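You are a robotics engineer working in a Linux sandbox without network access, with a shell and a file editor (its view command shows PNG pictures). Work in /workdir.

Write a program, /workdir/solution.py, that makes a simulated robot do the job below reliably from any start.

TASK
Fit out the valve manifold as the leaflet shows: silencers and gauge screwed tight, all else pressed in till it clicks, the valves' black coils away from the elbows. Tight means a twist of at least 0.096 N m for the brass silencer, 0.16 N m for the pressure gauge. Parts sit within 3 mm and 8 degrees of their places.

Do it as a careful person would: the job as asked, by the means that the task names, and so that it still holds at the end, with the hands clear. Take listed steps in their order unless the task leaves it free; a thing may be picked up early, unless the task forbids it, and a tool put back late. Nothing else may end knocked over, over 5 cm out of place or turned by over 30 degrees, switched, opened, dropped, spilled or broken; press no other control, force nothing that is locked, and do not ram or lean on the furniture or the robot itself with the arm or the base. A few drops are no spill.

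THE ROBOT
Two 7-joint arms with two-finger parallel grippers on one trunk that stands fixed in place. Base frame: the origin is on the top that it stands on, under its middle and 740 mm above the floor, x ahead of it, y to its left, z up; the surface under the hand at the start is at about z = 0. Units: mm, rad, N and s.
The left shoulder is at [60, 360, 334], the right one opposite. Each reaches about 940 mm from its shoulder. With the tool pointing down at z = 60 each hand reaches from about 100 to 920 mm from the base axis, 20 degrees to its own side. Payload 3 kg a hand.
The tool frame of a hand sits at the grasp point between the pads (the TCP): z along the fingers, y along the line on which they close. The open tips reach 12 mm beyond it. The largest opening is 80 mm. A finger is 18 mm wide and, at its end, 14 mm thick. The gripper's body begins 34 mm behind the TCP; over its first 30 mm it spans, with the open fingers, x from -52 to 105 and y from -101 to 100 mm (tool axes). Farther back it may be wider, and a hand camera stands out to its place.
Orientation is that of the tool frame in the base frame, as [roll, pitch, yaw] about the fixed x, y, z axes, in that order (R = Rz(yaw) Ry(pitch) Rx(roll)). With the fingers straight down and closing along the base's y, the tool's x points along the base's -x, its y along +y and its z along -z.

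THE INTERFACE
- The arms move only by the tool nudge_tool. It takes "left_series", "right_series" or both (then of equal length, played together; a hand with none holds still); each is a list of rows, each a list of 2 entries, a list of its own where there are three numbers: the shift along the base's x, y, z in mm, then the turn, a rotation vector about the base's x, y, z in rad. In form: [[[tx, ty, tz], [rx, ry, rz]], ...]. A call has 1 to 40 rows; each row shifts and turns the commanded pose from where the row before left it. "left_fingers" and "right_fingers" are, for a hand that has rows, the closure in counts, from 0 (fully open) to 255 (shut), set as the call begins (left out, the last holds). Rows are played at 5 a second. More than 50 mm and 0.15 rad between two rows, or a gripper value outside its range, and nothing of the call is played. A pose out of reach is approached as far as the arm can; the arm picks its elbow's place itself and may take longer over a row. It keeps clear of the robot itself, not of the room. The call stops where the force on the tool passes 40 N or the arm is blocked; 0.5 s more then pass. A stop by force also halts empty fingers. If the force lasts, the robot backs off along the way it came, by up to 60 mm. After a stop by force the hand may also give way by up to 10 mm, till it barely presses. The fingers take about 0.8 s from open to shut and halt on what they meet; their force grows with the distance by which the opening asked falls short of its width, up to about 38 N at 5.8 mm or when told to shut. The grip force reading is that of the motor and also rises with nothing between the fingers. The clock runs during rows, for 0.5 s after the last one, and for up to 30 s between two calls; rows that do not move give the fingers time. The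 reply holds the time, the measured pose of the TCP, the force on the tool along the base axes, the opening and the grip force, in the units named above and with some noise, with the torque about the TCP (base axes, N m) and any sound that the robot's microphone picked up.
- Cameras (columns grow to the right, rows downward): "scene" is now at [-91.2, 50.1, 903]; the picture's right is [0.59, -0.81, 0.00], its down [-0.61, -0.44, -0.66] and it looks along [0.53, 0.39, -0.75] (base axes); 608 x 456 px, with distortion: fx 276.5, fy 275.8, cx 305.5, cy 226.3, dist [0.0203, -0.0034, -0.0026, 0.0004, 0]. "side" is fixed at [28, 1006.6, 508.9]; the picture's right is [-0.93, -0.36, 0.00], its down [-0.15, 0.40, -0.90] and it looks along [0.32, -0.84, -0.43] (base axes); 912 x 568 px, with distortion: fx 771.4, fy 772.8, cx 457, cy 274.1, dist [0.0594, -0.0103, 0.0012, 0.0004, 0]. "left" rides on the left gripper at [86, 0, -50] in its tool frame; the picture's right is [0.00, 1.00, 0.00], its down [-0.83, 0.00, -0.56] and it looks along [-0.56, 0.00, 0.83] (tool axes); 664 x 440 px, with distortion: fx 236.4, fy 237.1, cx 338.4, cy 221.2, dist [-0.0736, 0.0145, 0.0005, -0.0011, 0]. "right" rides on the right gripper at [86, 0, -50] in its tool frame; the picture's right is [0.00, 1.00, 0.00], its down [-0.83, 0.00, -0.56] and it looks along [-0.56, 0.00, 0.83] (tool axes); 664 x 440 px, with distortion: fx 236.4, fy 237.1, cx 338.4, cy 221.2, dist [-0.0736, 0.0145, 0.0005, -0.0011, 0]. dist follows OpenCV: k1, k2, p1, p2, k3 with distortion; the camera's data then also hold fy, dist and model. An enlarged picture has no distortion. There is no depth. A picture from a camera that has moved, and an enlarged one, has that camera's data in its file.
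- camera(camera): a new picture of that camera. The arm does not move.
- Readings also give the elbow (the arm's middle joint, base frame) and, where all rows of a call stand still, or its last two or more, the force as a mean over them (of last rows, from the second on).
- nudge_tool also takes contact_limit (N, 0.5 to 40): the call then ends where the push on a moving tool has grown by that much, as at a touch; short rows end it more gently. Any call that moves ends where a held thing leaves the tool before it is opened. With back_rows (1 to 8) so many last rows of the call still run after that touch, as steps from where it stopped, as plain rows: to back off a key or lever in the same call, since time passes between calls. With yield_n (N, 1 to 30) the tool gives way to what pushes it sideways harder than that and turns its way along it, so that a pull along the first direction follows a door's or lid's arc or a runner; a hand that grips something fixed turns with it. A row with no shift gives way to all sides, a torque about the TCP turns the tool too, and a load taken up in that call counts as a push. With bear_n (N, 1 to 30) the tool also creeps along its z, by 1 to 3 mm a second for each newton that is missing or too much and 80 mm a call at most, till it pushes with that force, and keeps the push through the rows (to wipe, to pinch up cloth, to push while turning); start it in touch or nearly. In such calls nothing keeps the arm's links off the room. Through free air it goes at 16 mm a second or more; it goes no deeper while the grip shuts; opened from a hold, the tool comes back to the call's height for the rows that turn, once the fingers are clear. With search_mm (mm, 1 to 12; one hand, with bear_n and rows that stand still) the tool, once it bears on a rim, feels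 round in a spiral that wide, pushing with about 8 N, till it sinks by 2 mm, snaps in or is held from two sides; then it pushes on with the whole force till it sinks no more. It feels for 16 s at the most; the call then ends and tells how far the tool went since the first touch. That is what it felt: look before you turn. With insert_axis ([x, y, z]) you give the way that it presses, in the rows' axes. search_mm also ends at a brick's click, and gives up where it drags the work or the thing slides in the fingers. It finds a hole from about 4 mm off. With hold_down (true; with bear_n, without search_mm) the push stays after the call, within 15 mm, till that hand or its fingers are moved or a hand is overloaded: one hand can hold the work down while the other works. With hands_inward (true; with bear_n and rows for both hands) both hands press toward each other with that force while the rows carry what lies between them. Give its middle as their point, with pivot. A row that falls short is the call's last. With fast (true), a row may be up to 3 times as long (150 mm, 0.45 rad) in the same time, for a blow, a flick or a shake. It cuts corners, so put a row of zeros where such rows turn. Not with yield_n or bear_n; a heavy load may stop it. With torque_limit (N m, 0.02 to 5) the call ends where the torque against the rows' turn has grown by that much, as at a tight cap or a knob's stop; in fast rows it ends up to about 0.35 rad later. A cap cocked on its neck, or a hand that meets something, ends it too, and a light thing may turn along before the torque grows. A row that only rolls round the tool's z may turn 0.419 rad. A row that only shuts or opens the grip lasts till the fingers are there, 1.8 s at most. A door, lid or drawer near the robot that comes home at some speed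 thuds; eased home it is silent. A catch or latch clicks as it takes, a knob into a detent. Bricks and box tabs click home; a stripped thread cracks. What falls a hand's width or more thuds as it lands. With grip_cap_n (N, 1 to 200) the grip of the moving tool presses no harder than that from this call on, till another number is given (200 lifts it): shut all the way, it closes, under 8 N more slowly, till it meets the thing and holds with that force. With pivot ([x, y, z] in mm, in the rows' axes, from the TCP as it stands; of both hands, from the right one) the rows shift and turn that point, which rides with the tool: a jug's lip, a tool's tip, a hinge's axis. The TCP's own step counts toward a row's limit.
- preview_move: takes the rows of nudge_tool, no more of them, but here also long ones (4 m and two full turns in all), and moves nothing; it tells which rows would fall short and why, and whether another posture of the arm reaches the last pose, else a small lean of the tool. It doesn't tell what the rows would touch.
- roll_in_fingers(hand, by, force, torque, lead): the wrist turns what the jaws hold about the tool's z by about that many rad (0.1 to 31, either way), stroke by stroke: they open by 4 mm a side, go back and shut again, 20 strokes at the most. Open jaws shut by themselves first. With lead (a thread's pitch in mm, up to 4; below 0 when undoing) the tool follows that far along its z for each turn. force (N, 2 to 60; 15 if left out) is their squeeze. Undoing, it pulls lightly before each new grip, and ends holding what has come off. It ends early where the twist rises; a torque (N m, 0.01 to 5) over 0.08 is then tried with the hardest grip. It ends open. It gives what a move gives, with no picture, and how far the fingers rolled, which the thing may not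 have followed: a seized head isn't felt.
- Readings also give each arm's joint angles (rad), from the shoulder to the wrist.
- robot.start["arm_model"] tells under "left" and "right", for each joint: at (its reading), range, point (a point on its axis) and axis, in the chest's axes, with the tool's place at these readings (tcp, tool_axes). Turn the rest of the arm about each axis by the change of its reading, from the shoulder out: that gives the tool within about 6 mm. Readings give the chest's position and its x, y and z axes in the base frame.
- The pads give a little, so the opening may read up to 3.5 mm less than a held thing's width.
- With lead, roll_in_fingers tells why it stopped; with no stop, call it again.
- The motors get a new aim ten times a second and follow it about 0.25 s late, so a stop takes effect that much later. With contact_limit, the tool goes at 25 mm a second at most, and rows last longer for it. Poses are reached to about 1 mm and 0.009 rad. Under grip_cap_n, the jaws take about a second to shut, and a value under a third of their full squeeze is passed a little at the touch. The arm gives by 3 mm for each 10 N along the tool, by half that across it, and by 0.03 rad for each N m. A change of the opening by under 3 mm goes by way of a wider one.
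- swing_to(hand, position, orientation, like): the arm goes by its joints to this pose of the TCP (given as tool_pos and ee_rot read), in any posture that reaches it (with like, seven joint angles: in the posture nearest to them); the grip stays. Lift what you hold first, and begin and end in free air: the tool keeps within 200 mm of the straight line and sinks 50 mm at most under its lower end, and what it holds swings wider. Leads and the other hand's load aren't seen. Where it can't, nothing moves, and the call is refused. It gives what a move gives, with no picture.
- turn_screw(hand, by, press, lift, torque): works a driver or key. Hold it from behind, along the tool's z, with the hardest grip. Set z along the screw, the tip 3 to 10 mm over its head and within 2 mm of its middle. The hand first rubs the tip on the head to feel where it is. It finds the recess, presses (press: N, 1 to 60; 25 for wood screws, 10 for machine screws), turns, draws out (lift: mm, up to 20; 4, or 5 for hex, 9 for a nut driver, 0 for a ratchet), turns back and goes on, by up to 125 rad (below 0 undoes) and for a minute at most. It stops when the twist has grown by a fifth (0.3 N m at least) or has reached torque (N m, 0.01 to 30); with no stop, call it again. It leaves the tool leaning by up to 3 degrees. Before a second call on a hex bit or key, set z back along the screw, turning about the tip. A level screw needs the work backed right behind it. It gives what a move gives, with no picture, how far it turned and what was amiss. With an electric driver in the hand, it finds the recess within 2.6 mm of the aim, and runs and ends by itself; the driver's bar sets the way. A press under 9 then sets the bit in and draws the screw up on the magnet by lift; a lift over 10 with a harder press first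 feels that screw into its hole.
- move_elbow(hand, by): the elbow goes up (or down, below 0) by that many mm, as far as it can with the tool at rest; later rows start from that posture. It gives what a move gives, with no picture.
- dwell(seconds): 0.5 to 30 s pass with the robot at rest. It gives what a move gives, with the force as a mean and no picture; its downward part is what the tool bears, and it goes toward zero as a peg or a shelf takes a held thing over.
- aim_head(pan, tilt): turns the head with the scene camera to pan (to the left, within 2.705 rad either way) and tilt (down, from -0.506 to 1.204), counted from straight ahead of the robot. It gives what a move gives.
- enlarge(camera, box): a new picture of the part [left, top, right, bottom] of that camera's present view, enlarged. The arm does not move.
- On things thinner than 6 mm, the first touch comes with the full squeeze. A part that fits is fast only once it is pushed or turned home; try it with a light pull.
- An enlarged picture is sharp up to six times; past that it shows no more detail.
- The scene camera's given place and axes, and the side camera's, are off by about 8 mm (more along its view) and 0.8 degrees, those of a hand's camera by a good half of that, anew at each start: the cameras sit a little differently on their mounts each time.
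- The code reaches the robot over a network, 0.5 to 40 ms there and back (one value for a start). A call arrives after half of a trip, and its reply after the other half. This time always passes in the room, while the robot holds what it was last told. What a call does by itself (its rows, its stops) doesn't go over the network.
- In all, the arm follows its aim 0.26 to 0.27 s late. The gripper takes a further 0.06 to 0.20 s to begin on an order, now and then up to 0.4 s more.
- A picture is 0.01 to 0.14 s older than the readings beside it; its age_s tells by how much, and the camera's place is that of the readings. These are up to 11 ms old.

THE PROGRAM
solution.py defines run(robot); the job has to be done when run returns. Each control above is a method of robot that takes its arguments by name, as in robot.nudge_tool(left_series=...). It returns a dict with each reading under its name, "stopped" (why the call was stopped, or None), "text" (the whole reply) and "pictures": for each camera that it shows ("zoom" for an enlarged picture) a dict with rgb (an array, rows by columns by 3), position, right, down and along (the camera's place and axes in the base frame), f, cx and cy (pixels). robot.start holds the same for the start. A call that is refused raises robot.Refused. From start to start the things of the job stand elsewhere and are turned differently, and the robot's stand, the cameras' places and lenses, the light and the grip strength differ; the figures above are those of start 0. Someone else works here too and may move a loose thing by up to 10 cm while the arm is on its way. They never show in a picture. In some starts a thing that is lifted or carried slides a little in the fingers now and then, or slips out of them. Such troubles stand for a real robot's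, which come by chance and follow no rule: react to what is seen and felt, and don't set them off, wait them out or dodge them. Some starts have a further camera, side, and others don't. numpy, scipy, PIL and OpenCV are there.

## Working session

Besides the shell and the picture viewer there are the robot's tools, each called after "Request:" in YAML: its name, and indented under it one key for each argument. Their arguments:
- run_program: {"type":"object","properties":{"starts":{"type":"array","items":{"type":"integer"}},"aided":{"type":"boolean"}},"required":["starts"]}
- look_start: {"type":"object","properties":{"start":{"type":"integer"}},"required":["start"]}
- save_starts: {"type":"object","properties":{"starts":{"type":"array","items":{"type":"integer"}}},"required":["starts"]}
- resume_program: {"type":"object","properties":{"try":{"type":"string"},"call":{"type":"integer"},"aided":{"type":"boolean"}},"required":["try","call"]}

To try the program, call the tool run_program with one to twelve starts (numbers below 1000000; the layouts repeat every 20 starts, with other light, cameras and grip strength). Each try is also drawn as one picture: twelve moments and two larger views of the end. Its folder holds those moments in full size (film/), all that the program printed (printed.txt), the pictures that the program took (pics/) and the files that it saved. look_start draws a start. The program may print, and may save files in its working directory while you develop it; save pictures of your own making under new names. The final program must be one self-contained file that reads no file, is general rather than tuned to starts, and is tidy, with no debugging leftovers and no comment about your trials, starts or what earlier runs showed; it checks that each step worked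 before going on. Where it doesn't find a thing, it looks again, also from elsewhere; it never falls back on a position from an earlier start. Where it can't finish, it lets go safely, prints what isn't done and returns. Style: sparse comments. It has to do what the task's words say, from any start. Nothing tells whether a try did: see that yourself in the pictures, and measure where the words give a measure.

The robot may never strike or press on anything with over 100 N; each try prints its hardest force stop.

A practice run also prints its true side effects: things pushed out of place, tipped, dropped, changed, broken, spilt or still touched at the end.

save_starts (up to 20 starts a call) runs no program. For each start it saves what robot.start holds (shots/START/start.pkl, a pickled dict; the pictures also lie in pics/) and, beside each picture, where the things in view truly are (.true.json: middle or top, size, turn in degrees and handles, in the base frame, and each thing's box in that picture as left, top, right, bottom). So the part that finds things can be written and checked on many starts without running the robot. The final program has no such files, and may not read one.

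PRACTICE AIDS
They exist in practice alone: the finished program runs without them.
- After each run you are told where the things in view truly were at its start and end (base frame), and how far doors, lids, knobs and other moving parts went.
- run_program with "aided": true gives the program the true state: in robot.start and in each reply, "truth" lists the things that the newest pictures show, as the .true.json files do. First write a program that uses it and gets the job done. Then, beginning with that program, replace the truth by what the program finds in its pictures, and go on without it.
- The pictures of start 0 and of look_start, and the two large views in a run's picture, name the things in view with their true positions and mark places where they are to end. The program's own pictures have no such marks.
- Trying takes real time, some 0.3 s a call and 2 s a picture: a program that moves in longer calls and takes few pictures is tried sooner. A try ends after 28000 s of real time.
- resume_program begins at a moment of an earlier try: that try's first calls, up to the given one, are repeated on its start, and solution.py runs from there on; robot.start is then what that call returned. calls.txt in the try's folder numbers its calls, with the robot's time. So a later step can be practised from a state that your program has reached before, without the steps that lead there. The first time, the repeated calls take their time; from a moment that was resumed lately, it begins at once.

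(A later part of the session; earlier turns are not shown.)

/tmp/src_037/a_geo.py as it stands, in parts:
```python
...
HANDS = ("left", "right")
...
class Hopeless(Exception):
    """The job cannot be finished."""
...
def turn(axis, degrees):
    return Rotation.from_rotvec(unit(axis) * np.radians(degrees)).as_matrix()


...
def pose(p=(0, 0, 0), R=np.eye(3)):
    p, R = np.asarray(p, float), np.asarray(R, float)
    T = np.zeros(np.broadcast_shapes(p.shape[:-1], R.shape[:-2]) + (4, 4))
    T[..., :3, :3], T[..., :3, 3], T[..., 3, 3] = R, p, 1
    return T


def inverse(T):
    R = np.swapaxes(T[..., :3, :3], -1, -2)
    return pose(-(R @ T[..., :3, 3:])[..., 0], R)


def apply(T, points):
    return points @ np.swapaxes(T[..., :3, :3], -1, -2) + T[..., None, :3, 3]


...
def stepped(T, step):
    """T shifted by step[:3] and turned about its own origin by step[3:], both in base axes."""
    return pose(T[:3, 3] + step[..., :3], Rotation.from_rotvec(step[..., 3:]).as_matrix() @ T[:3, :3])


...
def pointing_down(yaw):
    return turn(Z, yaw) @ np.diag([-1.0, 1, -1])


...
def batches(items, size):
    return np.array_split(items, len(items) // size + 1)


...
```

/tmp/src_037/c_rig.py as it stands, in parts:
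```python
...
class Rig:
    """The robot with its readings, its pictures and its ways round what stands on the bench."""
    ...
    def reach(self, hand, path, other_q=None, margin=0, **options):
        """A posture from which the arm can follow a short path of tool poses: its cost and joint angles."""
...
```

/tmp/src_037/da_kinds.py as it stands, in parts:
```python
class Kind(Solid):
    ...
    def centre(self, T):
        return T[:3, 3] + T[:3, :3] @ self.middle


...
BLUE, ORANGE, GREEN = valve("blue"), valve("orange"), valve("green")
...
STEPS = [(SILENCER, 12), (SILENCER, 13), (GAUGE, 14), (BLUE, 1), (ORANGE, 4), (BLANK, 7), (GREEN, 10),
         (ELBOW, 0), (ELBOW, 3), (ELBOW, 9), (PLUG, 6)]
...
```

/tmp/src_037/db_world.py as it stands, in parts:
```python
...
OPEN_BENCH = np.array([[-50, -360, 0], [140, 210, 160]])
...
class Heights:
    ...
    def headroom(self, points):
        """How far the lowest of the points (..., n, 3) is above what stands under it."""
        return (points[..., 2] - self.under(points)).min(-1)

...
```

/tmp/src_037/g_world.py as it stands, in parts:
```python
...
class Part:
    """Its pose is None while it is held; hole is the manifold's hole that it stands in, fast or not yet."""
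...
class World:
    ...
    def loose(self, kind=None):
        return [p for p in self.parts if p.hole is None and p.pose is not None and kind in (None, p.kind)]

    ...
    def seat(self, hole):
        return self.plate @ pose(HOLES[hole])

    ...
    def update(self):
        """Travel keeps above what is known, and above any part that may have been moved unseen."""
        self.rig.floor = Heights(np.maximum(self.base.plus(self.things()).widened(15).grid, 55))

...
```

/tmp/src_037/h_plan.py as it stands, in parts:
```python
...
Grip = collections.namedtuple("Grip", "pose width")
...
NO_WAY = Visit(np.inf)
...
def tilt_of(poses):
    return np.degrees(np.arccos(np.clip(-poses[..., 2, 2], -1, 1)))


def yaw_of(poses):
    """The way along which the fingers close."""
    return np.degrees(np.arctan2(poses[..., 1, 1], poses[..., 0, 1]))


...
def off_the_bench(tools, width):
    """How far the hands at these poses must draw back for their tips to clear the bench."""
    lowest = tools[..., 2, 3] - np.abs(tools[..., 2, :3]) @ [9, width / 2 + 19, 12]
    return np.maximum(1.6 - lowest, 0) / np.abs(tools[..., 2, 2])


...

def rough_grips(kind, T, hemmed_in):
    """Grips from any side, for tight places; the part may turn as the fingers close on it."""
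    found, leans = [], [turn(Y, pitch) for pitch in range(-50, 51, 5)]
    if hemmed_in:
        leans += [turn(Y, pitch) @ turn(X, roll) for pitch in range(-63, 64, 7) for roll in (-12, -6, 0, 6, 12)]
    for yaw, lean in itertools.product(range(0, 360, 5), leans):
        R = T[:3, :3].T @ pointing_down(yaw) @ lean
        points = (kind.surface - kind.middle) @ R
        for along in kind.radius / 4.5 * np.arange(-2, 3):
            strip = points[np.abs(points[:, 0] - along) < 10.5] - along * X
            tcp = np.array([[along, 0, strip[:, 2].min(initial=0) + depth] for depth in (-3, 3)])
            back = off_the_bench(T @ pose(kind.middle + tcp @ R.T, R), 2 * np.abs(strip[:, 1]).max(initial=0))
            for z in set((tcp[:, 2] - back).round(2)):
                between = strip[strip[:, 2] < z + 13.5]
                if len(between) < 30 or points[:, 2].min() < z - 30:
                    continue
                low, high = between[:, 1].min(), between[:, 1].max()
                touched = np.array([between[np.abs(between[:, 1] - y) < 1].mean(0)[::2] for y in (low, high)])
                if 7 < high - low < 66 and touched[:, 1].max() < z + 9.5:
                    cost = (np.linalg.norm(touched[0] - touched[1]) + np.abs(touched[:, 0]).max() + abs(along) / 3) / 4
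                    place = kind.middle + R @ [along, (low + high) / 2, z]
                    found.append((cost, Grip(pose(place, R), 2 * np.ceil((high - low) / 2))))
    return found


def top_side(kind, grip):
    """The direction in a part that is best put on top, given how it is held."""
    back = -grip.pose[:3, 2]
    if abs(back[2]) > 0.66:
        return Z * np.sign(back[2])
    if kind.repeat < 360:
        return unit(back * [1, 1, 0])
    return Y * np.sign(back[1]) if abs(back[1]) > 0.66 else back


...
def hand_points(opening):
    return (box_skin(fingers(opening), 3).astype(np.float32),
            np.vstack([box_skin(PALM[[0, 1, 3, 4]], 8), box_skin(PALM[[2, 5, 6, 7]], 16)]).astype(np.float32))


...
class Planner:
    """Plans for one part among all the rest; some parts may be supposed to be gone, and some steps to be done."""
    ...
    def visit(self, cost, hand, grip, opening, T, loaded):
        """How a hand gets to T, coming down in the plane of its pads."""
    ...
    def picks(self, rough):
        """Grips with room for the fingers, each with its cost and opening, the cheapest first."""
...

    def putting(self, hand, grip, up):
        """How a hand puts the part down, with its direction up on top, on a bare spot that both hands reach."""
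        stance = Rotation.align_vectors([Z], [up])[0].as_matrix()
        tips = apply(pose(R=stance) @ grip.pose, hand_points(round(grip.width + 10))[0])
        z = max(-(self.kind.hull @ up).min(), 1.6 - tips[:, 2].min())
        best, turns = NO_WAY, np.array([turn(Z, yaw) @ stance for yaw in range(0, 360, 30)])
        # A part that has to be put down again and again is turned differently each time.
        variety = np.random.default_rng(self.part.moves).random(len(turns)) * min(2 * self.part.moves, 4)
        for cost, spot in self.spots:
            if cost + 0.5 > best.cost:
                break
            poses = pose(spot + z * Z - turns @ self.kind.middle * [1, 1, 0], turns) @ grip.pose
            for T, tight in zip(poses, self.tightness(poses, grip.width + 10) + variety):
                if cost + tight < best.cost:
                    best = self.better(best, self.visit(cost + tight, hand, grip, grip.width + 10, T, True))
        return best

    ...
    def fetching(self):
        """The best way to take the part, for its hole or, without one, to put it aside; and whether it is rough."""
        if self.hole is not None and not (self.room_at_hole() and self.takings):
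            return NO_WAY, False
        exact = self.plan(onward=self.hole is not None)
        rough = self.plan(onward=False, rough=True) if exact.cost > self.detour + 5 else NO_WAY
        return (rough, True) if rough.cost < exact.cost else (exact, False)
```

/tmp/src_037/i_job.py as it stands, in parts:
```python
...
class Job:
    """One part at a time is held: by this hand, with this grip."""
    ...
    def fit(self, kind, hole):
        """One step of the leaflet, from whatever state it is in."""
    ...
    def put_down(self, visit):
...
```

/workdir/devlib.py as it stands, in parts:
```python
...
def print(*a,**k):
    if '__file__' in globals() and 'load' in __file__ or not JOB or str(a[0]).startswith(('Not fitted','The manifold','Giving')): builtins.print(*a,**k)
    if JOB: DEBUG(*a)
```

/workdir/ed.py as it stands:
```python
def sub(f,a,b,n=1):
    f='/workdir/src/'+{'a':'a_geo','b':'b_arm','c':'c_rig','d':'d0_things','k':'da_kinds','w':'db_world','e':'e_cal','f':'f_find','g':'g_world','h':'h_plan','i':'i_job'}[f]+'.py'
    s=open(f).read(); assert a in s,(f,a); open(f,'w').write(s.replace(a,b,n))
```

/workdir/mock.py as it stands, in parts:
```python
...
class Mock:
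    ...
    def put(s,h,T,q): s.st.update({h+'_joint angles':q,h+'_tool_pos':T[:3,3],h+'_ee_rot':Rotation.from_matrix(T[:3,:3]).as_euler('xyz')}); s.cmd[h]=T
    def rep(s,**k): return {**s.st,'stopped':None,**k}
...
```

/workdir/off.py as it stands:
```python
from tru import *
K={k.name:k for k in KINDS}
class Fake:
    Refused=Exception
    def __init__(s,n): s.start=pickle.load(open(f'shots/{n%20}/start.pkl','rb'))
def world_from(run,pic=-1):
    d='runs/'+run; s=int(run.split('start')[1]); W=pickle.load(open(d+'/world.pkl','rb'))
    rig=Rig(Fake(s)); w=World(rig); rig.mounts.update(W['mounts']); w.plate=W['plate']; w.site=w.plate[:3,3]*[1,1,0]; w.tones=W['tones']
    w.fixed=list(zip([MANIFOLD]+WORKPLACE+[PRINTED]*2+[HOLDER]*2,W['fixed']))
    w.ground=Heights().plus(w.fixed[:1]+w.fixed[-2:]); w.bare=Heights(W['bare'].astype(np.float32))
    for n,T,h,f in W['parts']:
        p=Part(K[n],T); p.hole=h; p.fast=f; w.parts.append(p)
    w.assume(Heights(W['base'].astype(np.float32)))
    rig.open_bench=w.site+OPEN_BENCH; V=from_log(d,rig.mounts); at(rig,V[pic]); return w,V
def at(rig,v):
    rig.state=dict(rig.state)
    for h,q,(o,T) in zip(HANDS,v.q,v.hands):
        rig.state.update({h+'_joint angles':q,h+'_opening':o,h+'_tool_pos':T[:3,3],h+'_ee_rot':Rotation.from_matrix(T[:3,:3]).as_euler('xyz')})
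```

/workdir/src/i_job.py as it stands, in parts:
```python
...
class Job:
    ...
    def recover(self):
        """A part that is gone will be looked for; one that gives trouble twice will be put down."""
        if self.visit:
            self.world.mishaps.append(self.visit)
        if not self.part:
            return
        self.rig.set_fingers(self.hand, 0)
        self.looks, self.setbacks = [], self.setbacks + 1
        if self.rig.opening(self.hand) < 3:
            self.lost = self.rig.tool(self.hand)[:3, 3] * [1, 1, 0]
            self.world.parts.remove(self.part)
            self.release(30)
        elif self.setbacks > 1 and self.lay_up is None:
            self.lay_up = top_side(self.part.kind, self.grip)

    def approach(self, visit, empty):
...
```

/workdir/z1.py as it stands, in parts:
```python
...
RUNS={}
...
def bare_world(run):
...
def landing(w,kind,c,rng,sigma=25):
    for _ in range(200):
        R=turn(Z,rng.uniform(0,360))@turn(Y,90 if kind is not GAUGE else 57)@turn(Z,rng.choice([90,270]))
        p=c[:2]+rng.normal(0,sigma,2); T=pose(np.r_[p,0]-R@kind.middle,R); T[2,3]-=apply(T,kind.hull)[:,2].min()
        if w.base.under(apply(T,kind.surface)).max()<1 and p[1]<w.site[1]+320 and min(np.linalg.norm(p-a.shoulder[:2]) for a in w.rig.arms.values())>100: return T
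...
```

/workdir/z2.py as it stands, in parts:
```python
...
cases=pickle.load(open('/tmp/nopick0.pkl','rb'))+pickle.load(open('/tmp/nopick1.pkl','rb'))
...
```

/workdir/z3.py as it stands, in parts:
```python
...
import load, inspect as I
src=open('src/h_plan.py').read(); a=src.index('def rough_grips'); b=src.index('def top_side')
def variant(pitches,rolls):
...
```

View /workdir/v/a.png

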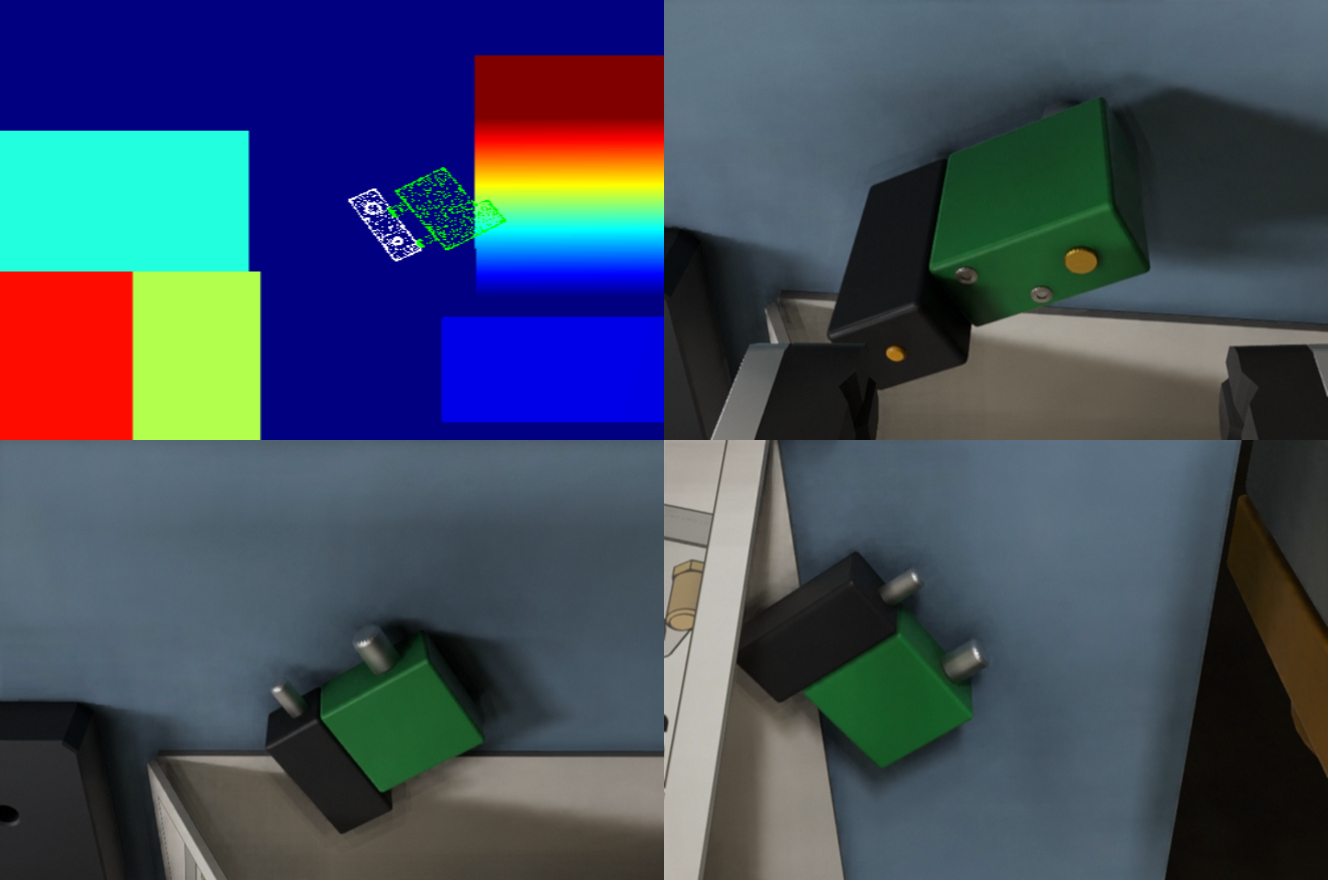

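```bash
cd /workdir && cat mock.py; cat ed.py; cat tru.py | head -20; cat load.py
```

```text
from plan0 import *
import plan0, load
g=load.__dict__
CARRY=[]
class Mock:
    Refused=KeyboardInterrupt
    def __init__(s,rig): s.rig=rig; s.start=rig.robot.start; s.st=dict(s.start); s.cmd={h:rig.tool(h) for h in HANDS}; s.want=None
    def put(s,h,T,q): s.st.update({h+'_joint angles':q,h+'_tool_pos':T[:3,3],h+'_ee_rot':Rotation.from_matrix(T[:3,:3]).as_euler('xyz')}); s.cmd[h]=T
    def rep(s,**k): return {**s.st,'stopped':None,**k}
    def swing_to(s,hand,position,orientation,like):
        if len(s.rig.loads[hand]):
            a,b=s.rig.joints(hand),np.array(like); CARRY.append(s.rig.arms[hand].tcp(np.linspace(a,b,int(np.abs(a-b).max()/0.05)+2))[:,:3,3])
        s.put(hand,pose(position,Rotation.from_euler('xyz',orientation).as_matrix()),np.array(like)); return s.rep()
    def nudge_tool(s,**k):
        h='left' if 'left_series' in k else 'right'; T=s.cmd[h]; q=np.array(s.st[h+'_joint angles']); extra={}
        rows=k[h+'_series']
        if k.get('bear_n',0)>15: extra['heard']='snap'
        for r in rows:
            T=stepped(T,np.ravel(r)*1.); q1=s.rig.arms[h].follow(T[None],q[None])[0]
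            if np.isnan(q1[0]): DEBUG('OUT OF REACH',h,T[:3,3],q)
            else: q=q1
        s.put(h,T,q)
        if h+'_fingers' in k:
            o=80*(1-k[h+'_fingers']/255); s.st[h+'_opening']=o if o>1 else s.want or 0
        return s.rep(**extra)
    def roll_in_fingers(s,**k): return s.rep(stopped='rose to the torque')
    def enlarge(s,camera,box): return {'pictures':{'zoom':s.start['pictures'][camera]}}
g['keep']=lambda *a,**k:None; World.sight=lambda *a,**k:None; g['mark']=lambda k,T,*a,**o:(T,1.5-T[2,3]/1e3-abs(T[1,0])/10); g['fit_held']=lambda k,T,*a:(T,1.5)
def insp(w,p): w.close_view(p,[]); return True
World.inspect=insp; World.begin=lambda w:None; g['save']=lambda:None; g['NOTE']=lambda *a:None
od=Job.descend
def de(j,v): j.rig.robot.want=v.grip.width-1; od(j,v)
Job.descend=de
FAILS=[]
def world_of(s,wo=world_of):
    if s!=56: return wo(s)
    from off import world_from
    w,V=world_from('029_start56'); w.known=w.base
    L=[(BLUE,262,352,27,-34),(ORANGE,307,418,27,-106),(GREEN,529,421,27,79),(BLANK,332,96,15,-20),(ELBOW,315,217,19,67),(ELBOW,453,-35,19,-107),(ELBOW,154,139,19,-98),(PLUG,189,309,17,-92),(SILENCER,320,-17,23,29),(SILENCER,493,-104,23,-159),(GAUGE,352,-75,22,-108)]
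    w.parts=[Part(k,standing({'centre':c,'yaw':y},k)) for k,*c,y in L]; w.update(); return w
oroute=Rig.route
def route(r,h,goal,direct):
    t=time.time()
    try: return oroute(r,h,goal,direct)
    except Trouble:
        FAILS.append((h,goal,dict(r.state),dict(r.loads),r.floor.grid.astype(np.float16))); pickle.dump(FAILS[:6],open(f'/tmp/fails{s}.pkl','wb')); DEBUG('NOROUTE',h,r.joints(h),goal,r.joints(OTHER[h]),time.time()-t); raise
Rig.route=route
for s in map(int,sys.argv[1:] if __name__=='__main__' else []):
    w=world_of(s); w.rig.open_bench=w.site+OPEN_BENCH; FAILS.clear(); j=Job(w.rig.robot); j.rig=w.rig; j.world=w; w.rig.robot=Mock(w.rig); out=[]; t0=time.time()
    g['DEBUG']=lambda *a:open(f'/tmp/mock{s}.txt','a').write(' '.join(map(str,a))+'\n'); DEBUG=g['DEBUG']; open(f'/tmp/mock{s}.txt','w')
    for h in HANDS: w.rig.robot.put(h,w.rig.arms[h].tcp(w.rig.PARKED[h])[0],w.rig.PARKED[h]); w.rig.aims[h]=w.rig.robot.cmd[h]
    w.rig.state=w.rig.robot.rep()
    def say(*a):
        DEBUG(*a)
        if a[0]=='pick': out.append('\n  '[:0]+a[1].split()[0][:3]+a[2][0]+'R'*a[7]+'A'*a[8])
        if a[0] in('pass','put','fasten'): out.append(a[0])
        if a[0]=='TROUBLE': out.append(f'!{a[1]}!')
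    g['SAY']=say; g['print']=lambda *a:None
    try: j.work()
    except Hopeless as e: out=out[:40]+[str(e)]
    P=np.vstack(CARRY)-w.site; pickle.dump(CARRY,open(f'/tmp/carry{s}.pkl','wb')); out.append(f'CARRY n{len(CARRY)}/{len(P)} far{(P[:,0]>190).sum()} edge{(P[:,1]>280).sum()} high{(P[:,2]>230).sum()} near{(P[:,0]+w.site[0]<160).sum()} right{(P[:,1]<-400).sum()}'); CARRY.clear()
    j.finish(); sys.stdout.write(f"{s} {time.time()-t0:.0f}s {' '.join(out)} {j.undone()}\n"); sys.stdout.flush()
def sub(f,a,b,n=1):
    f='/workdir/src/'+{'a':'a_geo','b':'b_arm','c':'c_rig','d':'d0_things','k':'da_kinds','w':'db_world','e':'e_cal','f':'f_find','g':'g_world','h':'h_plan','i':'i_job'}[f]+'.py'
    s=open(f).read(); assert a in s,(f,a); open(f,'w').write(s.replace(a,b,n))
from load import *
from raw import MAN
NAMES={'blue valve':BLUE,'orange valve':ORANGE,'green valve':GREEN,'blanking module':BLANK,'brass silencer':SILENCER,'pressure gauge':GAUGE,'elbow connector':ELBOW,'stop plug':PLUG}
def standing(t,k,dy=90):
    R=turn(Z,t['yaw']+dy); return pose(np.array(t['centre'])-R@k.middle,R)
def data(s):
    d=glob.glob(f'runs/01[89]_start{s}')[0]
    m,plate=pickle.load(open(d+'/cal.pkl','rb')); V=from_log(d,m); tr={}
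    for v in V:
        for t in v.truth or []:
            if 'centre' in t: tr[t['name'],tuple(t['centre'])]=t
    return V,plate,list(tr.values())
def report(k,T,mark,tr):
    c=apply(T,k.middle[None])[0]; ts=[t for t in tr if NAMES.get(t['name']) is k]
    t=min(ts,key=lambda t:np.linalg.norm(t['centre']-c)) if ts else None
    if t is None or np.linalg.norm(t['centre']-c)>25:
        u=min(tr,key=lambda t:np.linalg.norm(t['centre']-c))
        return f"[F:{u['name'].split()[-1][:4] if np.linalg.norm(u['centre']-c)<35 else c.round()} {mark:.2f}]"
    tilt=np.degrees(np.arccos(np.clip(T[2,2],-1,1))); yaw=np.degrees(np.arctan2(T[1,0],T[0,0]))
    dy=(yaw-t['yaw']-90+180)%360-180 if k.repeat==360 and t['tilt']<10 else 0
import os; os.environ.setdefault('OMP_NUM_THREADS','1'); os.environ.setdefault('OPENBLAS_NUM_THREADS','1')
import glob,json,cv2,pickle,sys,time
for f in sorted(glob.glob('/workdir/src/*.py')):
    exec(compile(open(f).read(),f,'exec'))
np.set_printoptions(precision=2,suppress=True,linewidth=200)
exec(open('/workdir/devlib.py').read())
from mont import mont
MOUNTS={h:CAMERA for h in HANDS}
def from_pics(d,hands,mounts=MOUNTS):
    out=[]
    for f,h in zip(sorted(glob.glob(d+'/pics/*_zoom.png')),hands):
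        p=json.load(open(f[:-3]+'json')); p['rgb']=cv2.imread(f)[...,::-1].copy()
        v=View(p,h,None,80,mounts); v.tool=pose(p['position'],Rotation.from_matrix(np.array([p['right'],p['down'],p['along']]).T).as_matrix())@inverse(CAMERA); out.append(v)
    return out
def from_log(d,mounts=MOUNTS):
    out=[]
    for e in pickle.load(open(d+'/log.pkl','rb')):
        v=View.__new__(View); v.__dict__.update(e); v.rgb=cv2.imdecode(e['rgb'],1); v.mounts=mounts; v.__dict__.setdefault('hands',[(e.get('opening'),e['tool'])]); out.append(v)
    return out
def bgr(v): return v.rgb[...,::-1].copy()

def draw(im,v,solid,T,others=(),col=(0,255,0)):
    p,n,m=outline(solid,T,v,3)
    for x,y in v.project(apply(T,p)): cv2.circle(im,(int(x*16),int(y*16)),10,col,-1,cv2.LINE_AA,4)
    return im
def crop(im,v,p,mm,size=300):
    c=v.project(np.array(p,float)); s=v.f/np.linalg.norm(v.pose[:3,3]-p)*mm/size
    return cv2.warpAffine(im,np.array([[s,0,c[0]-s*size/2],[0,s,c[1]-s*size/2]]),(size,size),flags=cv2.INTER_LINEAR|cv2.WARP_INVERSE_MAP)
```

```bash
cd /workdir && python story.py 037_start88 037_start99 037_start112 037_start77 037_start62 | cut -c1-420; grep -h "TROUBLE" runs/037_start{88,99,112,77,62}/debug.txt | cut -c1-140
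```

```text
== 037_start88
 c167 sile t89 r16 w42 ROUGH put 
 c203 sile t89 r18 w18 (inf/inf) put 
 c236 sile t90 l7 w21 (inf/3) pass (0/inf) in4.7 p 
 c346 blue t90 l6 w56 (inf/4) pass (1/inf) in1.8 s7.0 click 
 c408 oran t0 l15 w60 ROUGH put 
== 037_start99
 c277 oran t0 l12 w18 (inf/inf) put 
 c463 elbo t1 r12 w14 (inf/inf) put 
 c534 elbo t0 r13 w22 (inf/inf) put put 
== 037_start112
 c186 blue t0 l12 w18 ASIDE put 
 c353 oran t0 l11 w18 (inf/inf) put 
 c393 oran t1 l5 w56 (4/inf) !the hand did not get there: stopped in! (8/inf) in-3.8 s-3.8 s-3.8 !the part did not go into its hole! put 
 c505 blan t3 l4 w56 (4/inf) !the hand did not get there: None! (8/inf) !the hand did not get there: None! put 
 c695 elbo t0 r11 w14 (inf/inf) put 
 c762 elbo t69 r18 w26 ROUGH put 
 c799 elbo t67 r18 w14 (inf/inf) put 
 c830 elbo t68 r24 w14 (inf/inf) put 
 c860 elbo t68 r8 w14 (3/inf) (4/inf) in1.5 s8.7 click J[elb m0.38 h0.38] 
 c913 plug t58 r16 w16 (inf/inf) put 
 c947 plug t86 l11 w14 (inf/7) pass (3/inf) in2.5 s9.3 click
== 037_start77
 c195 gaug t1 r0 w42 hover-0.47 
 c217 gaug t58 r6 w42 (5/inf) !stopped (right hand): the held thing l! 
 c250 gaug t89 l7 w18 (inf/3) pass (0/inf) in3.8 p 
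 c383 blan t0 l5 w56 (2/inf) !no free way for the arm! (6/inf) in1.5 s6.7 click 
 c433 gree t90 l5 w56 (inf/3) pass (0/inf) in4.2 click 
 c564 elbo t0 l14 w24 ROUGH put 
== 037_start62
 c166 sile t91 l13 w18 (inf/inf) put 
 c203 sile t91 l5 w21 (inf/3) pass (0/inf) in2.6 s4.6 p 
 c263 gaug t90 l7 w18 (inf/3) pass (0/inf) in2.1 s3.9 p 
 c321 blue t1 l8 w18 (inf/5) pass (1/inf) in4.5 p p J[blu m0.91 h-0.28 loose] fasten click 
 c434 blan t180 l5 w18 (inf/4) pass (0/inf) (0/inf) in2.2 s7.0 click 
 c623 elbo t90 r15 w26 ROUGH put 
 c662 elbo t90 l7 w8 (inf/3) pass (0/inf) in4.2 click 
 c726 plug t88 r16 w16 ROUGH put 
 c759 plug t85 l9 w14 (inf/6) pass (2/inf) in5.2 click
1510 #96 [c420] TROUBLE the hand did not get there: stopped in row 4 (left hand): the arm was blocked (arm near the robot's body); the comma
1548 #99 [c439] TROUBLE the part did not go into its hole 
1782 #113 [c534] TROUBLE the hand did not get there: None 
1814 #116 [c549] TROUBLE the hand did not get there: None 
780 #87 [c235] TROUBLE stopped (right hand): the held thing left the tool; the commanded pose is now the measured one 
1348 #117 [c403] TROUBLE no free way for the arm 
```

```bash
cd /workdir && python - <<'E'
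from ed import sub
old=open('src/h_plan.py').read()
a=old.index('def rough_grips'); b=old.index('def top_side')
new='''def rough_grips(kind, T, hemmed_in):
    """Grips from any side, for tight places; the part may turn as the fingers close on it."""
    found, leans, ends = [], [turn(Y, pitch) for pitch in range(-50, 51, 5)], 4 if hemmed_in > 1 else 2
    if hemmed_in:
        leans += [turn(Y, pitch) @ turn(X, roll) for pitch in range(-63, 64, 7) for roll in (-12, -6, 0, 6, 12)]
    for yaw, lean in itertools.product(range(0, 360, 5), leans):
        R = T[:3, :3].T @ pointing_down(yaw) @ lean
        points = (kind.surface - kind.middle) @ R
        for along in kind.radius / 4.5 * np.arange(-ends, ends + 1):
            strip = points[np.abs(points[:, 0] - along) < 10.5] - along * X
            tcp = np.array([[along, 0, strip[:, 2].min(initial=0) + depth] for depth in (-3, 3)])
            back = off_the_bench(T @ pose(kind.middle + tcp @ R.T, R), 2 * np.abs(strip[:, 1]).max(initial=0))
            for z in set((tcp[:, 2] - back).round(2)):
                between = strip[strip[:, 2] < z + 13.5]
                if len(between) < 30 or points[:, 2].min() < z - 30:
                    continue
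                low, high = between[:, 1].min(), between[:, 1].max()
                touched = np.array([between[np.abs(between[:, 1] - y) < 1].mean(0)[::2] for y in (low, high)])
                if 7 < high - low < 66 and touched[:, 1].max() < z + 9.5:
                    # Caught by the same edge of both pads, a part is squeezed out like a wedge.
                    wedged = max(abs(touched[:, 0].mean()) - 5, 0)
                    skew = np.linalg.norm(touched[0] - touched[1]) + np.abs(touched[:, 0]).max() + abs(along) / 3
                    place = kind.middle + R @ [along, (low + high) / 2, z]
                    found.append((skew / 4 + 3 * wedged, Grip(pose(place, R), 2 * np.ceil((high - low) / 2))))
    return found


'''
open('src/h_plan.py','w').write(old[:a]+new+old[b:])
sub('h','''    def putting(self, hand, grip, up):
        """How a hand puts the part down, with its direction up on top, on a bare spot that both hands reach."""
''','''    def putting(self, hand, grip, *ups):
        """How a hand puts the part down: with one of the directions ups on top, or else in any way that it can."""
        ways = (self.laying(hand, grip, up) for up in (*ups, top_side(self.kind, grip), -grip.pose[:3, 2]))
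        return next((visit for visit in ways if visit.hand), NO_WAY)

    def laying(self, hand, grip, up):
        """The way to a bare spot that both hands reach."""
''')
sub('i','''                up = top_side(self.part.kind, self.grip)
                self.put_down(Planner(self.world, self.part).putting(self.hand, self.grip, up))''','''                self.put_down(Planner(self.world, self.part).putting(self.hand, self.grip))''')
E
cat > z10.py <<'E'
from off import *
w,V=world_from('037_start69'); w.known=w.base
for h in HANDS: w.rig.state[h+'_joint angles']=Rig.PARKED[h]; w.rig.state[h+'_opening']=20
kind=GREEN
p=w.loose(kind)[0]; lying=p.pose
stand=pose([0,0,0],turn(Z,-150)); stand[:3,3]=np.array([571,467.8,27])-stand[:3,:3]@kind.middle
def info(g):
    pts=apply(inverse(g.pose),kind.surface); b=pts[(np.abs(pts[:,0])<10.5)&(pts[:,2]<13.5)]
    return np.array([b[np.abs(b[:,1]-y)<1].mean(0)[::2] for y in (b[:,1].min(),b[:,1].max())]).round(1).ravel()
for T0,hs in ((stand,[0]),(lying,[2])):
  for h in hs:
    p.pose=T0; p.hemmed_in=h; P=Planner(w,p,10); t0=time.time()
    L=P.picks(True); print(len(L),time.time()-t0)
    for c,g,o in L[:14]:
        T=T0@g.pose; print(round(c,1),g.width,o,tilt_of(T).round(),yaw_of(T).round(),T[:3,2].round(2),T[:3,3].round(),info(g),round(P.visit(c,'left',g,o,T,False).cost,1))
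    print()
E
python z10.py
```

```text
79 2.129744052886963
3.4 28.0 41.0 20.0 65.0 [ 0.31 -0.14 -0.94] [554. 460.  60.] [0.2 8.9 2.8 8.6] 3.6
5.7 58.0 71.0 5.0 5.0 [ 0.01 -0.09 -1.  ] [571. 470.  51.] [-6.3  4.5  3.1  7.2] 5.7
5.8 46.0 59.0 0.0 65.0 [ 0.  0. -1.] [561. 467.  51.] [ 0.5  5.6 -9.7  8.1] 5.8
6.3 26.0 39.0 15.0 65.0 [ 0.23 -0.11 -0.97] [549. 462.  58.] [-6.4  8.9 -4.5  6.9] 6.5
6.5 40.0 53.0 5.0 65.0 [ 0.08 -0.04 -1.  ] [558. 465.  52.] [-1.4  5.9 -8.6  8.4] 6.5
6.6 42.0 55.0 25.0 175.0 [-0.04 -0.42 -0.91] [563. 462.  55.] [-8.9  6.2 -0.3  5.6] 6.7
6.6 40.0 53.0 5.0 70.0 [ 0.08 -0.03 -1.  ] [558. 464.  52.] [ 0.8  5.4 -7.8  8.7] 6.6
6.9 42.0 55.0 25.0 180.0 [-0.   -0.42 -0.91] [564. 461.  55.] [-8.2  6.1 -2.6  6. ] 7.0
7.1 48.0 61.0 15.0 170.0 [-0.04 -0.25 -0.97] [576. 475.  55.] [-6.5  9.1 10.   8.9] 7.1
7.1 58.0 71.0 25.0 -175.0 [ 0.04 -0.42 -0.91] [571. 469.  52.] [-6.   6.   4.5  5.2] 7.2
7.1 50.0 63.0 15.0 175.0 [-0.02 -0.26 -0.97] [575. 474.  50.] [-4.2  3.9  7.7  9. ] 7.2
7.3 36.0 49.0 15.0 165.0 [-0.07 -0.25 -0.97] [560. 459.  54.] [-10.2   5.9   1.1   4.8] 7.3
7.3 58.0 71.0 5.0 -0.0 [-0.   -0.09 -1.  ] [571. 470.  51.] [-8.5  4.9  5.6  6.9] 7.3
7.3 58.0 71.0 20.0 -175.0 [ 0.03 -0.34 -0.94] [571. 468.  52.] [-7.5  6.4  2.8  4.7] 7.4

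0 8.064164876937866
```

```bash
cd /workdir && cat > z11.py <<'E'
from off import *
w,V=world_from('037_start69'); w.known=w.base
for h in HANDS: w.rig.state[h+'_joint angles']=Rig.PARKED[h]; w.rig.state[h+'_opening']=20
kind=GREEN
p=w.loose(kind)[0]; T0=p.pose; P=Planner(w,p,10)
rng=np.random.default_rng(0)
for name,pt,wd in (('pin',[0,0,-7],9),('pin2',[30,0,-7],6),('corner',[-8,0,4],30)):
    c=apply(T0,np.array([pt],float))[0]
    A=np.array(list(itertools.product(range(0,360,5),range(-80,81,5),range(-40,41,10))))
    Rs=np.array([pointing_down(a)@turn(Y,b)@turn(X,r) for a,b,r in A])
    Ts=pose(c-8*Rs[:,:,2],Rs); tips,palm=hand_points(wd+5)
    Ts[:,2,3]+=np.maximum(1.6-apply(Ts,tips[::3])[...,2].min(1),0)
    hb=np.concatenate([P.maps[5].headroom(apply(B,palm[::2]))-2 for B in batches(Ts,500)]); ha=P.maps[2].headroom(apply(Ts,tips[::3]))-1.3
    ok=np.flatnonzero((hb>0)&(ha>0)); print(name,c.round(),len(ok),np.minimum(ha,hb).max())
    lift=Ts[:,2,3]-(c-8*Rs[:,:,2])[:,2]
    for k in ok[np.argsort(lift[ok])][:12]: print('  ',A[k],lift[k].round(1),hb[k].round(),round(P.visit(0,'left',Grip(inverse(T0)@Ts[k],wd),wd+5,Ts[k],False).cost,1))
E
time python z11.py
```

```text
pin [583. 460.   9.] 1 0.3000000000000014
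   [75  0 30] 6.8 2.0 0.3
pin2 [558. 443.  10.] 17 0.49211897235940216
   [80 15 10] 0.0 10.0 0.1
   [85 15 10] 0.0 4.0 0.1
   [80 20 10] 0.1 13.0 0.1
   [85 20 10] 0.1 7.0 0.1
   [90 20 10] 0.1 2.0 0.2
   [90 25 10] 0.4 5.0 0.2
   [95 25 10] 0.4 1.0 0.2
   [85  5 20] 2.4 1.0 0.3
   [85 10 20] 2.5 3.0 0.3
   [80 10 20] 2.5 14.0 0.3
   [85 15 20] 2.6 5.0 0.2
   [80 15 20] 2.6 13.0 0.2
corner [596. 455.   9.] 0 -6.141952627298181
real	0m7.771s
user	0m5.615s
sys	0m1.571s
```

```bash
cd /workdir && python - <<'E'
from ed import sub
sub('h','''                    wedged = max(abs(touched[:, 0].mean()) - 5, 0)
                    skew = np.linalg.norm(touched[0] - touched[1]) + np.abs(touched[:, 0]).max() + abs(along) / 3
                    place = kind.middle + R @ [along, (low + high) / 2, z]
                    found.append((skew / 4 + 3 * wedged, Grip(pose(place, R), 2 * np.ceil((high - low) / 2))))
''','''                    wedged, shallow = max(abs(touched[:, 0].mean()) - 5, 0), max(touched[:, 1].mean() - 5, 0)
                    skew = np.linalg.norm(touched[0] - touched[1]) + np.abs(touched[:, 0]).max() + abs(along) / 3
                    grip = Grip(pose(kind.middle + R @ [along, (low + high) / 2, z], R), 2 * np.ceil((high - low) / 2))
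                    found.append((skew / 4 + 3 * wedged + shallow, grip))
''')
E
cat > z12.py <<'E'
import sys
args=sys.argv[1:]; sys.argv=sys.argv[:1]
import mock
from mock import *
from z1 import bare_world,landing,RUNS
rng=np.random.default_rng(int(args[0]))
def fh(k,T,*a): return stepped(T,np.r_[rng.normal(0,0.4,3),rng.normal(0,0.02,3)]),1.5
g['fit_held']=fh
t00=time.time()
while time.time()-t00<float(args[1]):
    lay=int(rng.choice(list(RUNS))); w,picks=bare_world(RUNS[lay]); w.rig.open_bench=w.site+OPEN_BENCH
    far=np.array([c[0]-w.site[0]>150 or c[1]-w.site[1]>220 for k,c in picks])*4+1.
    kind,c=picks[rng.choice(len(picks),p=far/far.sum())]; T=landing(w,kind,c,rng,40)
    if T is None: continue
    w.parts=[Part(kind,T)]
    steps=[i for i,s in enumerate(STEPS) if s[0] is kind]; n=rng.choice(steps)
    for k,h in STEPS[:n]:
        p=Part(k,w.seat(h)); p.hole=h; p.fast=True; w.parts.append(p)
    w.update(); mock.s=f'f{args[0]}'
    j=Job(w.rig.robot); j.rig=w.rig; j.world=w; w.rig.robot=Mock(w.rig); out=[]; t0=time.time()
    mock.DEBUG=g['DEBUG']=lambda *a:None
    for h in HANDS: w.rig.robot.put(h,w.rig.arms[h].tcp(w.rig.PARKED[h])[0],w.rig.PARKED[h]); w.rig.aims[h]=w.rig.robot.cmd[h]
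    w.rig.state=w.rig.robot.rep()
    def say(*a):
        if a[0]=='pick': out.append(a[1].split()[0][:3]+a[2][0]+'R'*a[7]+'A'*a[8]+f'{a[3]:.0f}')
        if a[0] in('pass','put','fasten'): out.append(a[0])
        if a[0]=='TROUBLE': out.append(f'!{str(a[1])[:22]}!{a[2]}')
        if a[0]=='TROUBLE' and w.parts[0].hemmed_in>2: raise Hopeless('HEMMED')
    g['SAY']=say; g['print']=lambda *a:None
    try: j.fit(*STEPS[n])
    except Hopeless as e: out=out[:30]+['FAIL',str(e)]; pickle.dump((lay,kind.name,T,n),open(f'/tmp/fz{args[0]}_{int(time.time())}.pkl','wb'))
    sys.stdout.write(f"{lay} {kind.name} {(kind.centre(T)-w.site).round()} {time.time()-t0:.0f}s {' '.join(out)}\n"); sys.stdout.flush()
E
(timeout 420 python z12.py 1 330 > /tmp/f1.txt 2>&1 &); timeout 420 python z12.py 2 330 > /tmp/f2.txt 2>&1; cat /tmp/f1.txt /tmp/f2.txt | cut -c1-220
```

```text
9 green valve [219. 304.   9.] 14s grelR22 put grel4 pass
6 elbow [ 206. -115.    7.] 15s elbrR26 put elbl7 pass
0 elbow [ 217. -299.    7.] 14s elbrR20 put elbl7 pass
0 orange valve [ 57. 227.   9.] 5s oral7 pass
17 gauge [ 138. -272.   17.] 8s gaul9 fasten
2 silencer [ 187. -246.    9.] 29s sillR18 put sill5 pass
11 blanking module [ 91. 108.   9.] 16s blal12 put blal10 pass
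8 green valve [170. 288.   9.] 18s grel14 put grel4 pass
13 elbow [ 157. -264.    7.] 23s elbrR14 put elbl19 put elbl6 pass
2 orange valve [ 50. 211.   9.] 12s oral6 pass
13 elbow [  49. -148.    7.] 14s elbl14 put elbl7 pass
3 plug [  28. -222.    8.] 32s plul9 pass
2 orange valve [ 64. 178.   9.] 11s oral10 pass
14 elbow [  77. -137.    7.] 13s elbr14 put elbl6 pass
19 blanking module [82. 93.  9.] 14s blar15 put blal11 pass
13 blue valve [ 77. 143.   9.] 6s blur10 pass
7 silencer [  72. -106.    9.] 20s silrR13 put sill6 pass
12 orange valve [210. 255.   9.] 32s oralR16 put orar8 pass
5 green valve [207. 279.   9.] 14s grelR15 put grel4 pass
13 blue valve [ 78. 148.   9.] 11s blurR16 put blul4 pass
10 orange valve [-14. 210.   9.] 21s orarR15 put oral5 pass
3 plug [ -32. -248.    8.] 35s plul8 pass
8 green valve [142. 304.   9.] 19s grel13 put grel5 pass
8 silencer [  72. -168.    9.] 20s sill6 pass
4 silencer [ 68. -24.   9.] 32s silrR14 put sill5 pass
13 elbow [  30. -203.    7.] 9s elbl6 pass
7 blue valve [ 86. 137.   9.] 15s blulR15 put blul4 pass
14 blue valve [ -89. -259.    9.] 11s blul4 pass
17 gauge [  65. -265.   17.] 22s gaul6 fasten
4 blanking module [200. 296.   9.] 21s blal16 put blal9 pass
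3 blanking module [ 84. 124.   9.] 15s blarR16 put blar10 pass
2 gauge [ -16. -233.   17.] 21s gaul6 fasten
10 silencer [  57. -158.    9.] 25s sill13 put sill5 pass
13 orange valve [ 42. 217.   9.] 11s oral7 pass
15 silencer [ 160. -280.    9.] 17s sill12 put sill5 pass
15 blue valve [ 58. 286.   9.] 9s blul10 pass
14 silencer [ 230. -287.    9.] 21s silrR17 put sill5 pass
```

```bash
cd /workdir && cat > z8.py <<'E'
from z2 import *
for lay,name,T in cases[int(sys.argv[1])::2]:
    w,_=bare_world(RUNS[lay]); kind=K[name]; p=Part(kind,T); w.parts=[p]; w.update()
    done=list(itertools.takewhile(lambda s:s[0] is not kind,STEPS)); o=[]
    for h in (0,1,2):
        p.hemmed_in=h; t0=time.time()
        v,r=Planner(w,p,done=done).fetching(); o.append((round(float(v.cost),1),round(time.time()-t0)))
        if v.hand: break
    print(lay,name,(kind.centre(T)-w.site).round(),o,flush=True)
E
(timeout 250 python z8.py 0 > /tmp/a0.txt 2>&1 &); timeout 250 python z8.py 1; sleep 5; cat /tmp/a0.txt; python z10.py | head -6
```

```text
10 orange valve [-62. 180.   9.] [(inf, 49), (inf, 46), (inf, 45)]
4 blanking module [195. 311.   9.] [(inf, 2), (inf, 5), (19.2, 8)]
14 blanking module [212. 317.   9.] [(inf, 1), (inf, 5), (18.6, 10)]
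9 green valve [275. 255.   9.] [(inf, 3), (21.1, 6)]
79 2.046903610229492
3.4 28.0 41.0 20.0 65.0 [ 0.31 -0.14 -0.94] [554. 460.  60.] [0.2 8.9 2.8 8.6] 3.6
5.7 58.0 71.0 5.0 5.0 [ 0.01 -0.09 -1.  ] [571. 470.  51.] [-6.3  4.5  3.1  7.2] 5.7
5.8 46.0 59.0 0.0 65.0 [ 0.  0. -1.] [561. 467.  51.] [ 0.5  5.6 -9.7  8.1] 5.8
6.3 26.0 39.0 15.0 65.0 [ 0.23 -0.11 -0.97] [549. 462.  58.] [-6.4  8.9 -4.5  6.9] 6.5
6.5 40.0 53.0 5.0 65.0 [ 0.08 -0.04 -1.  ] [558. 465.  52.] [-1.4  5.9 -8.6  8.4] 6.5
```

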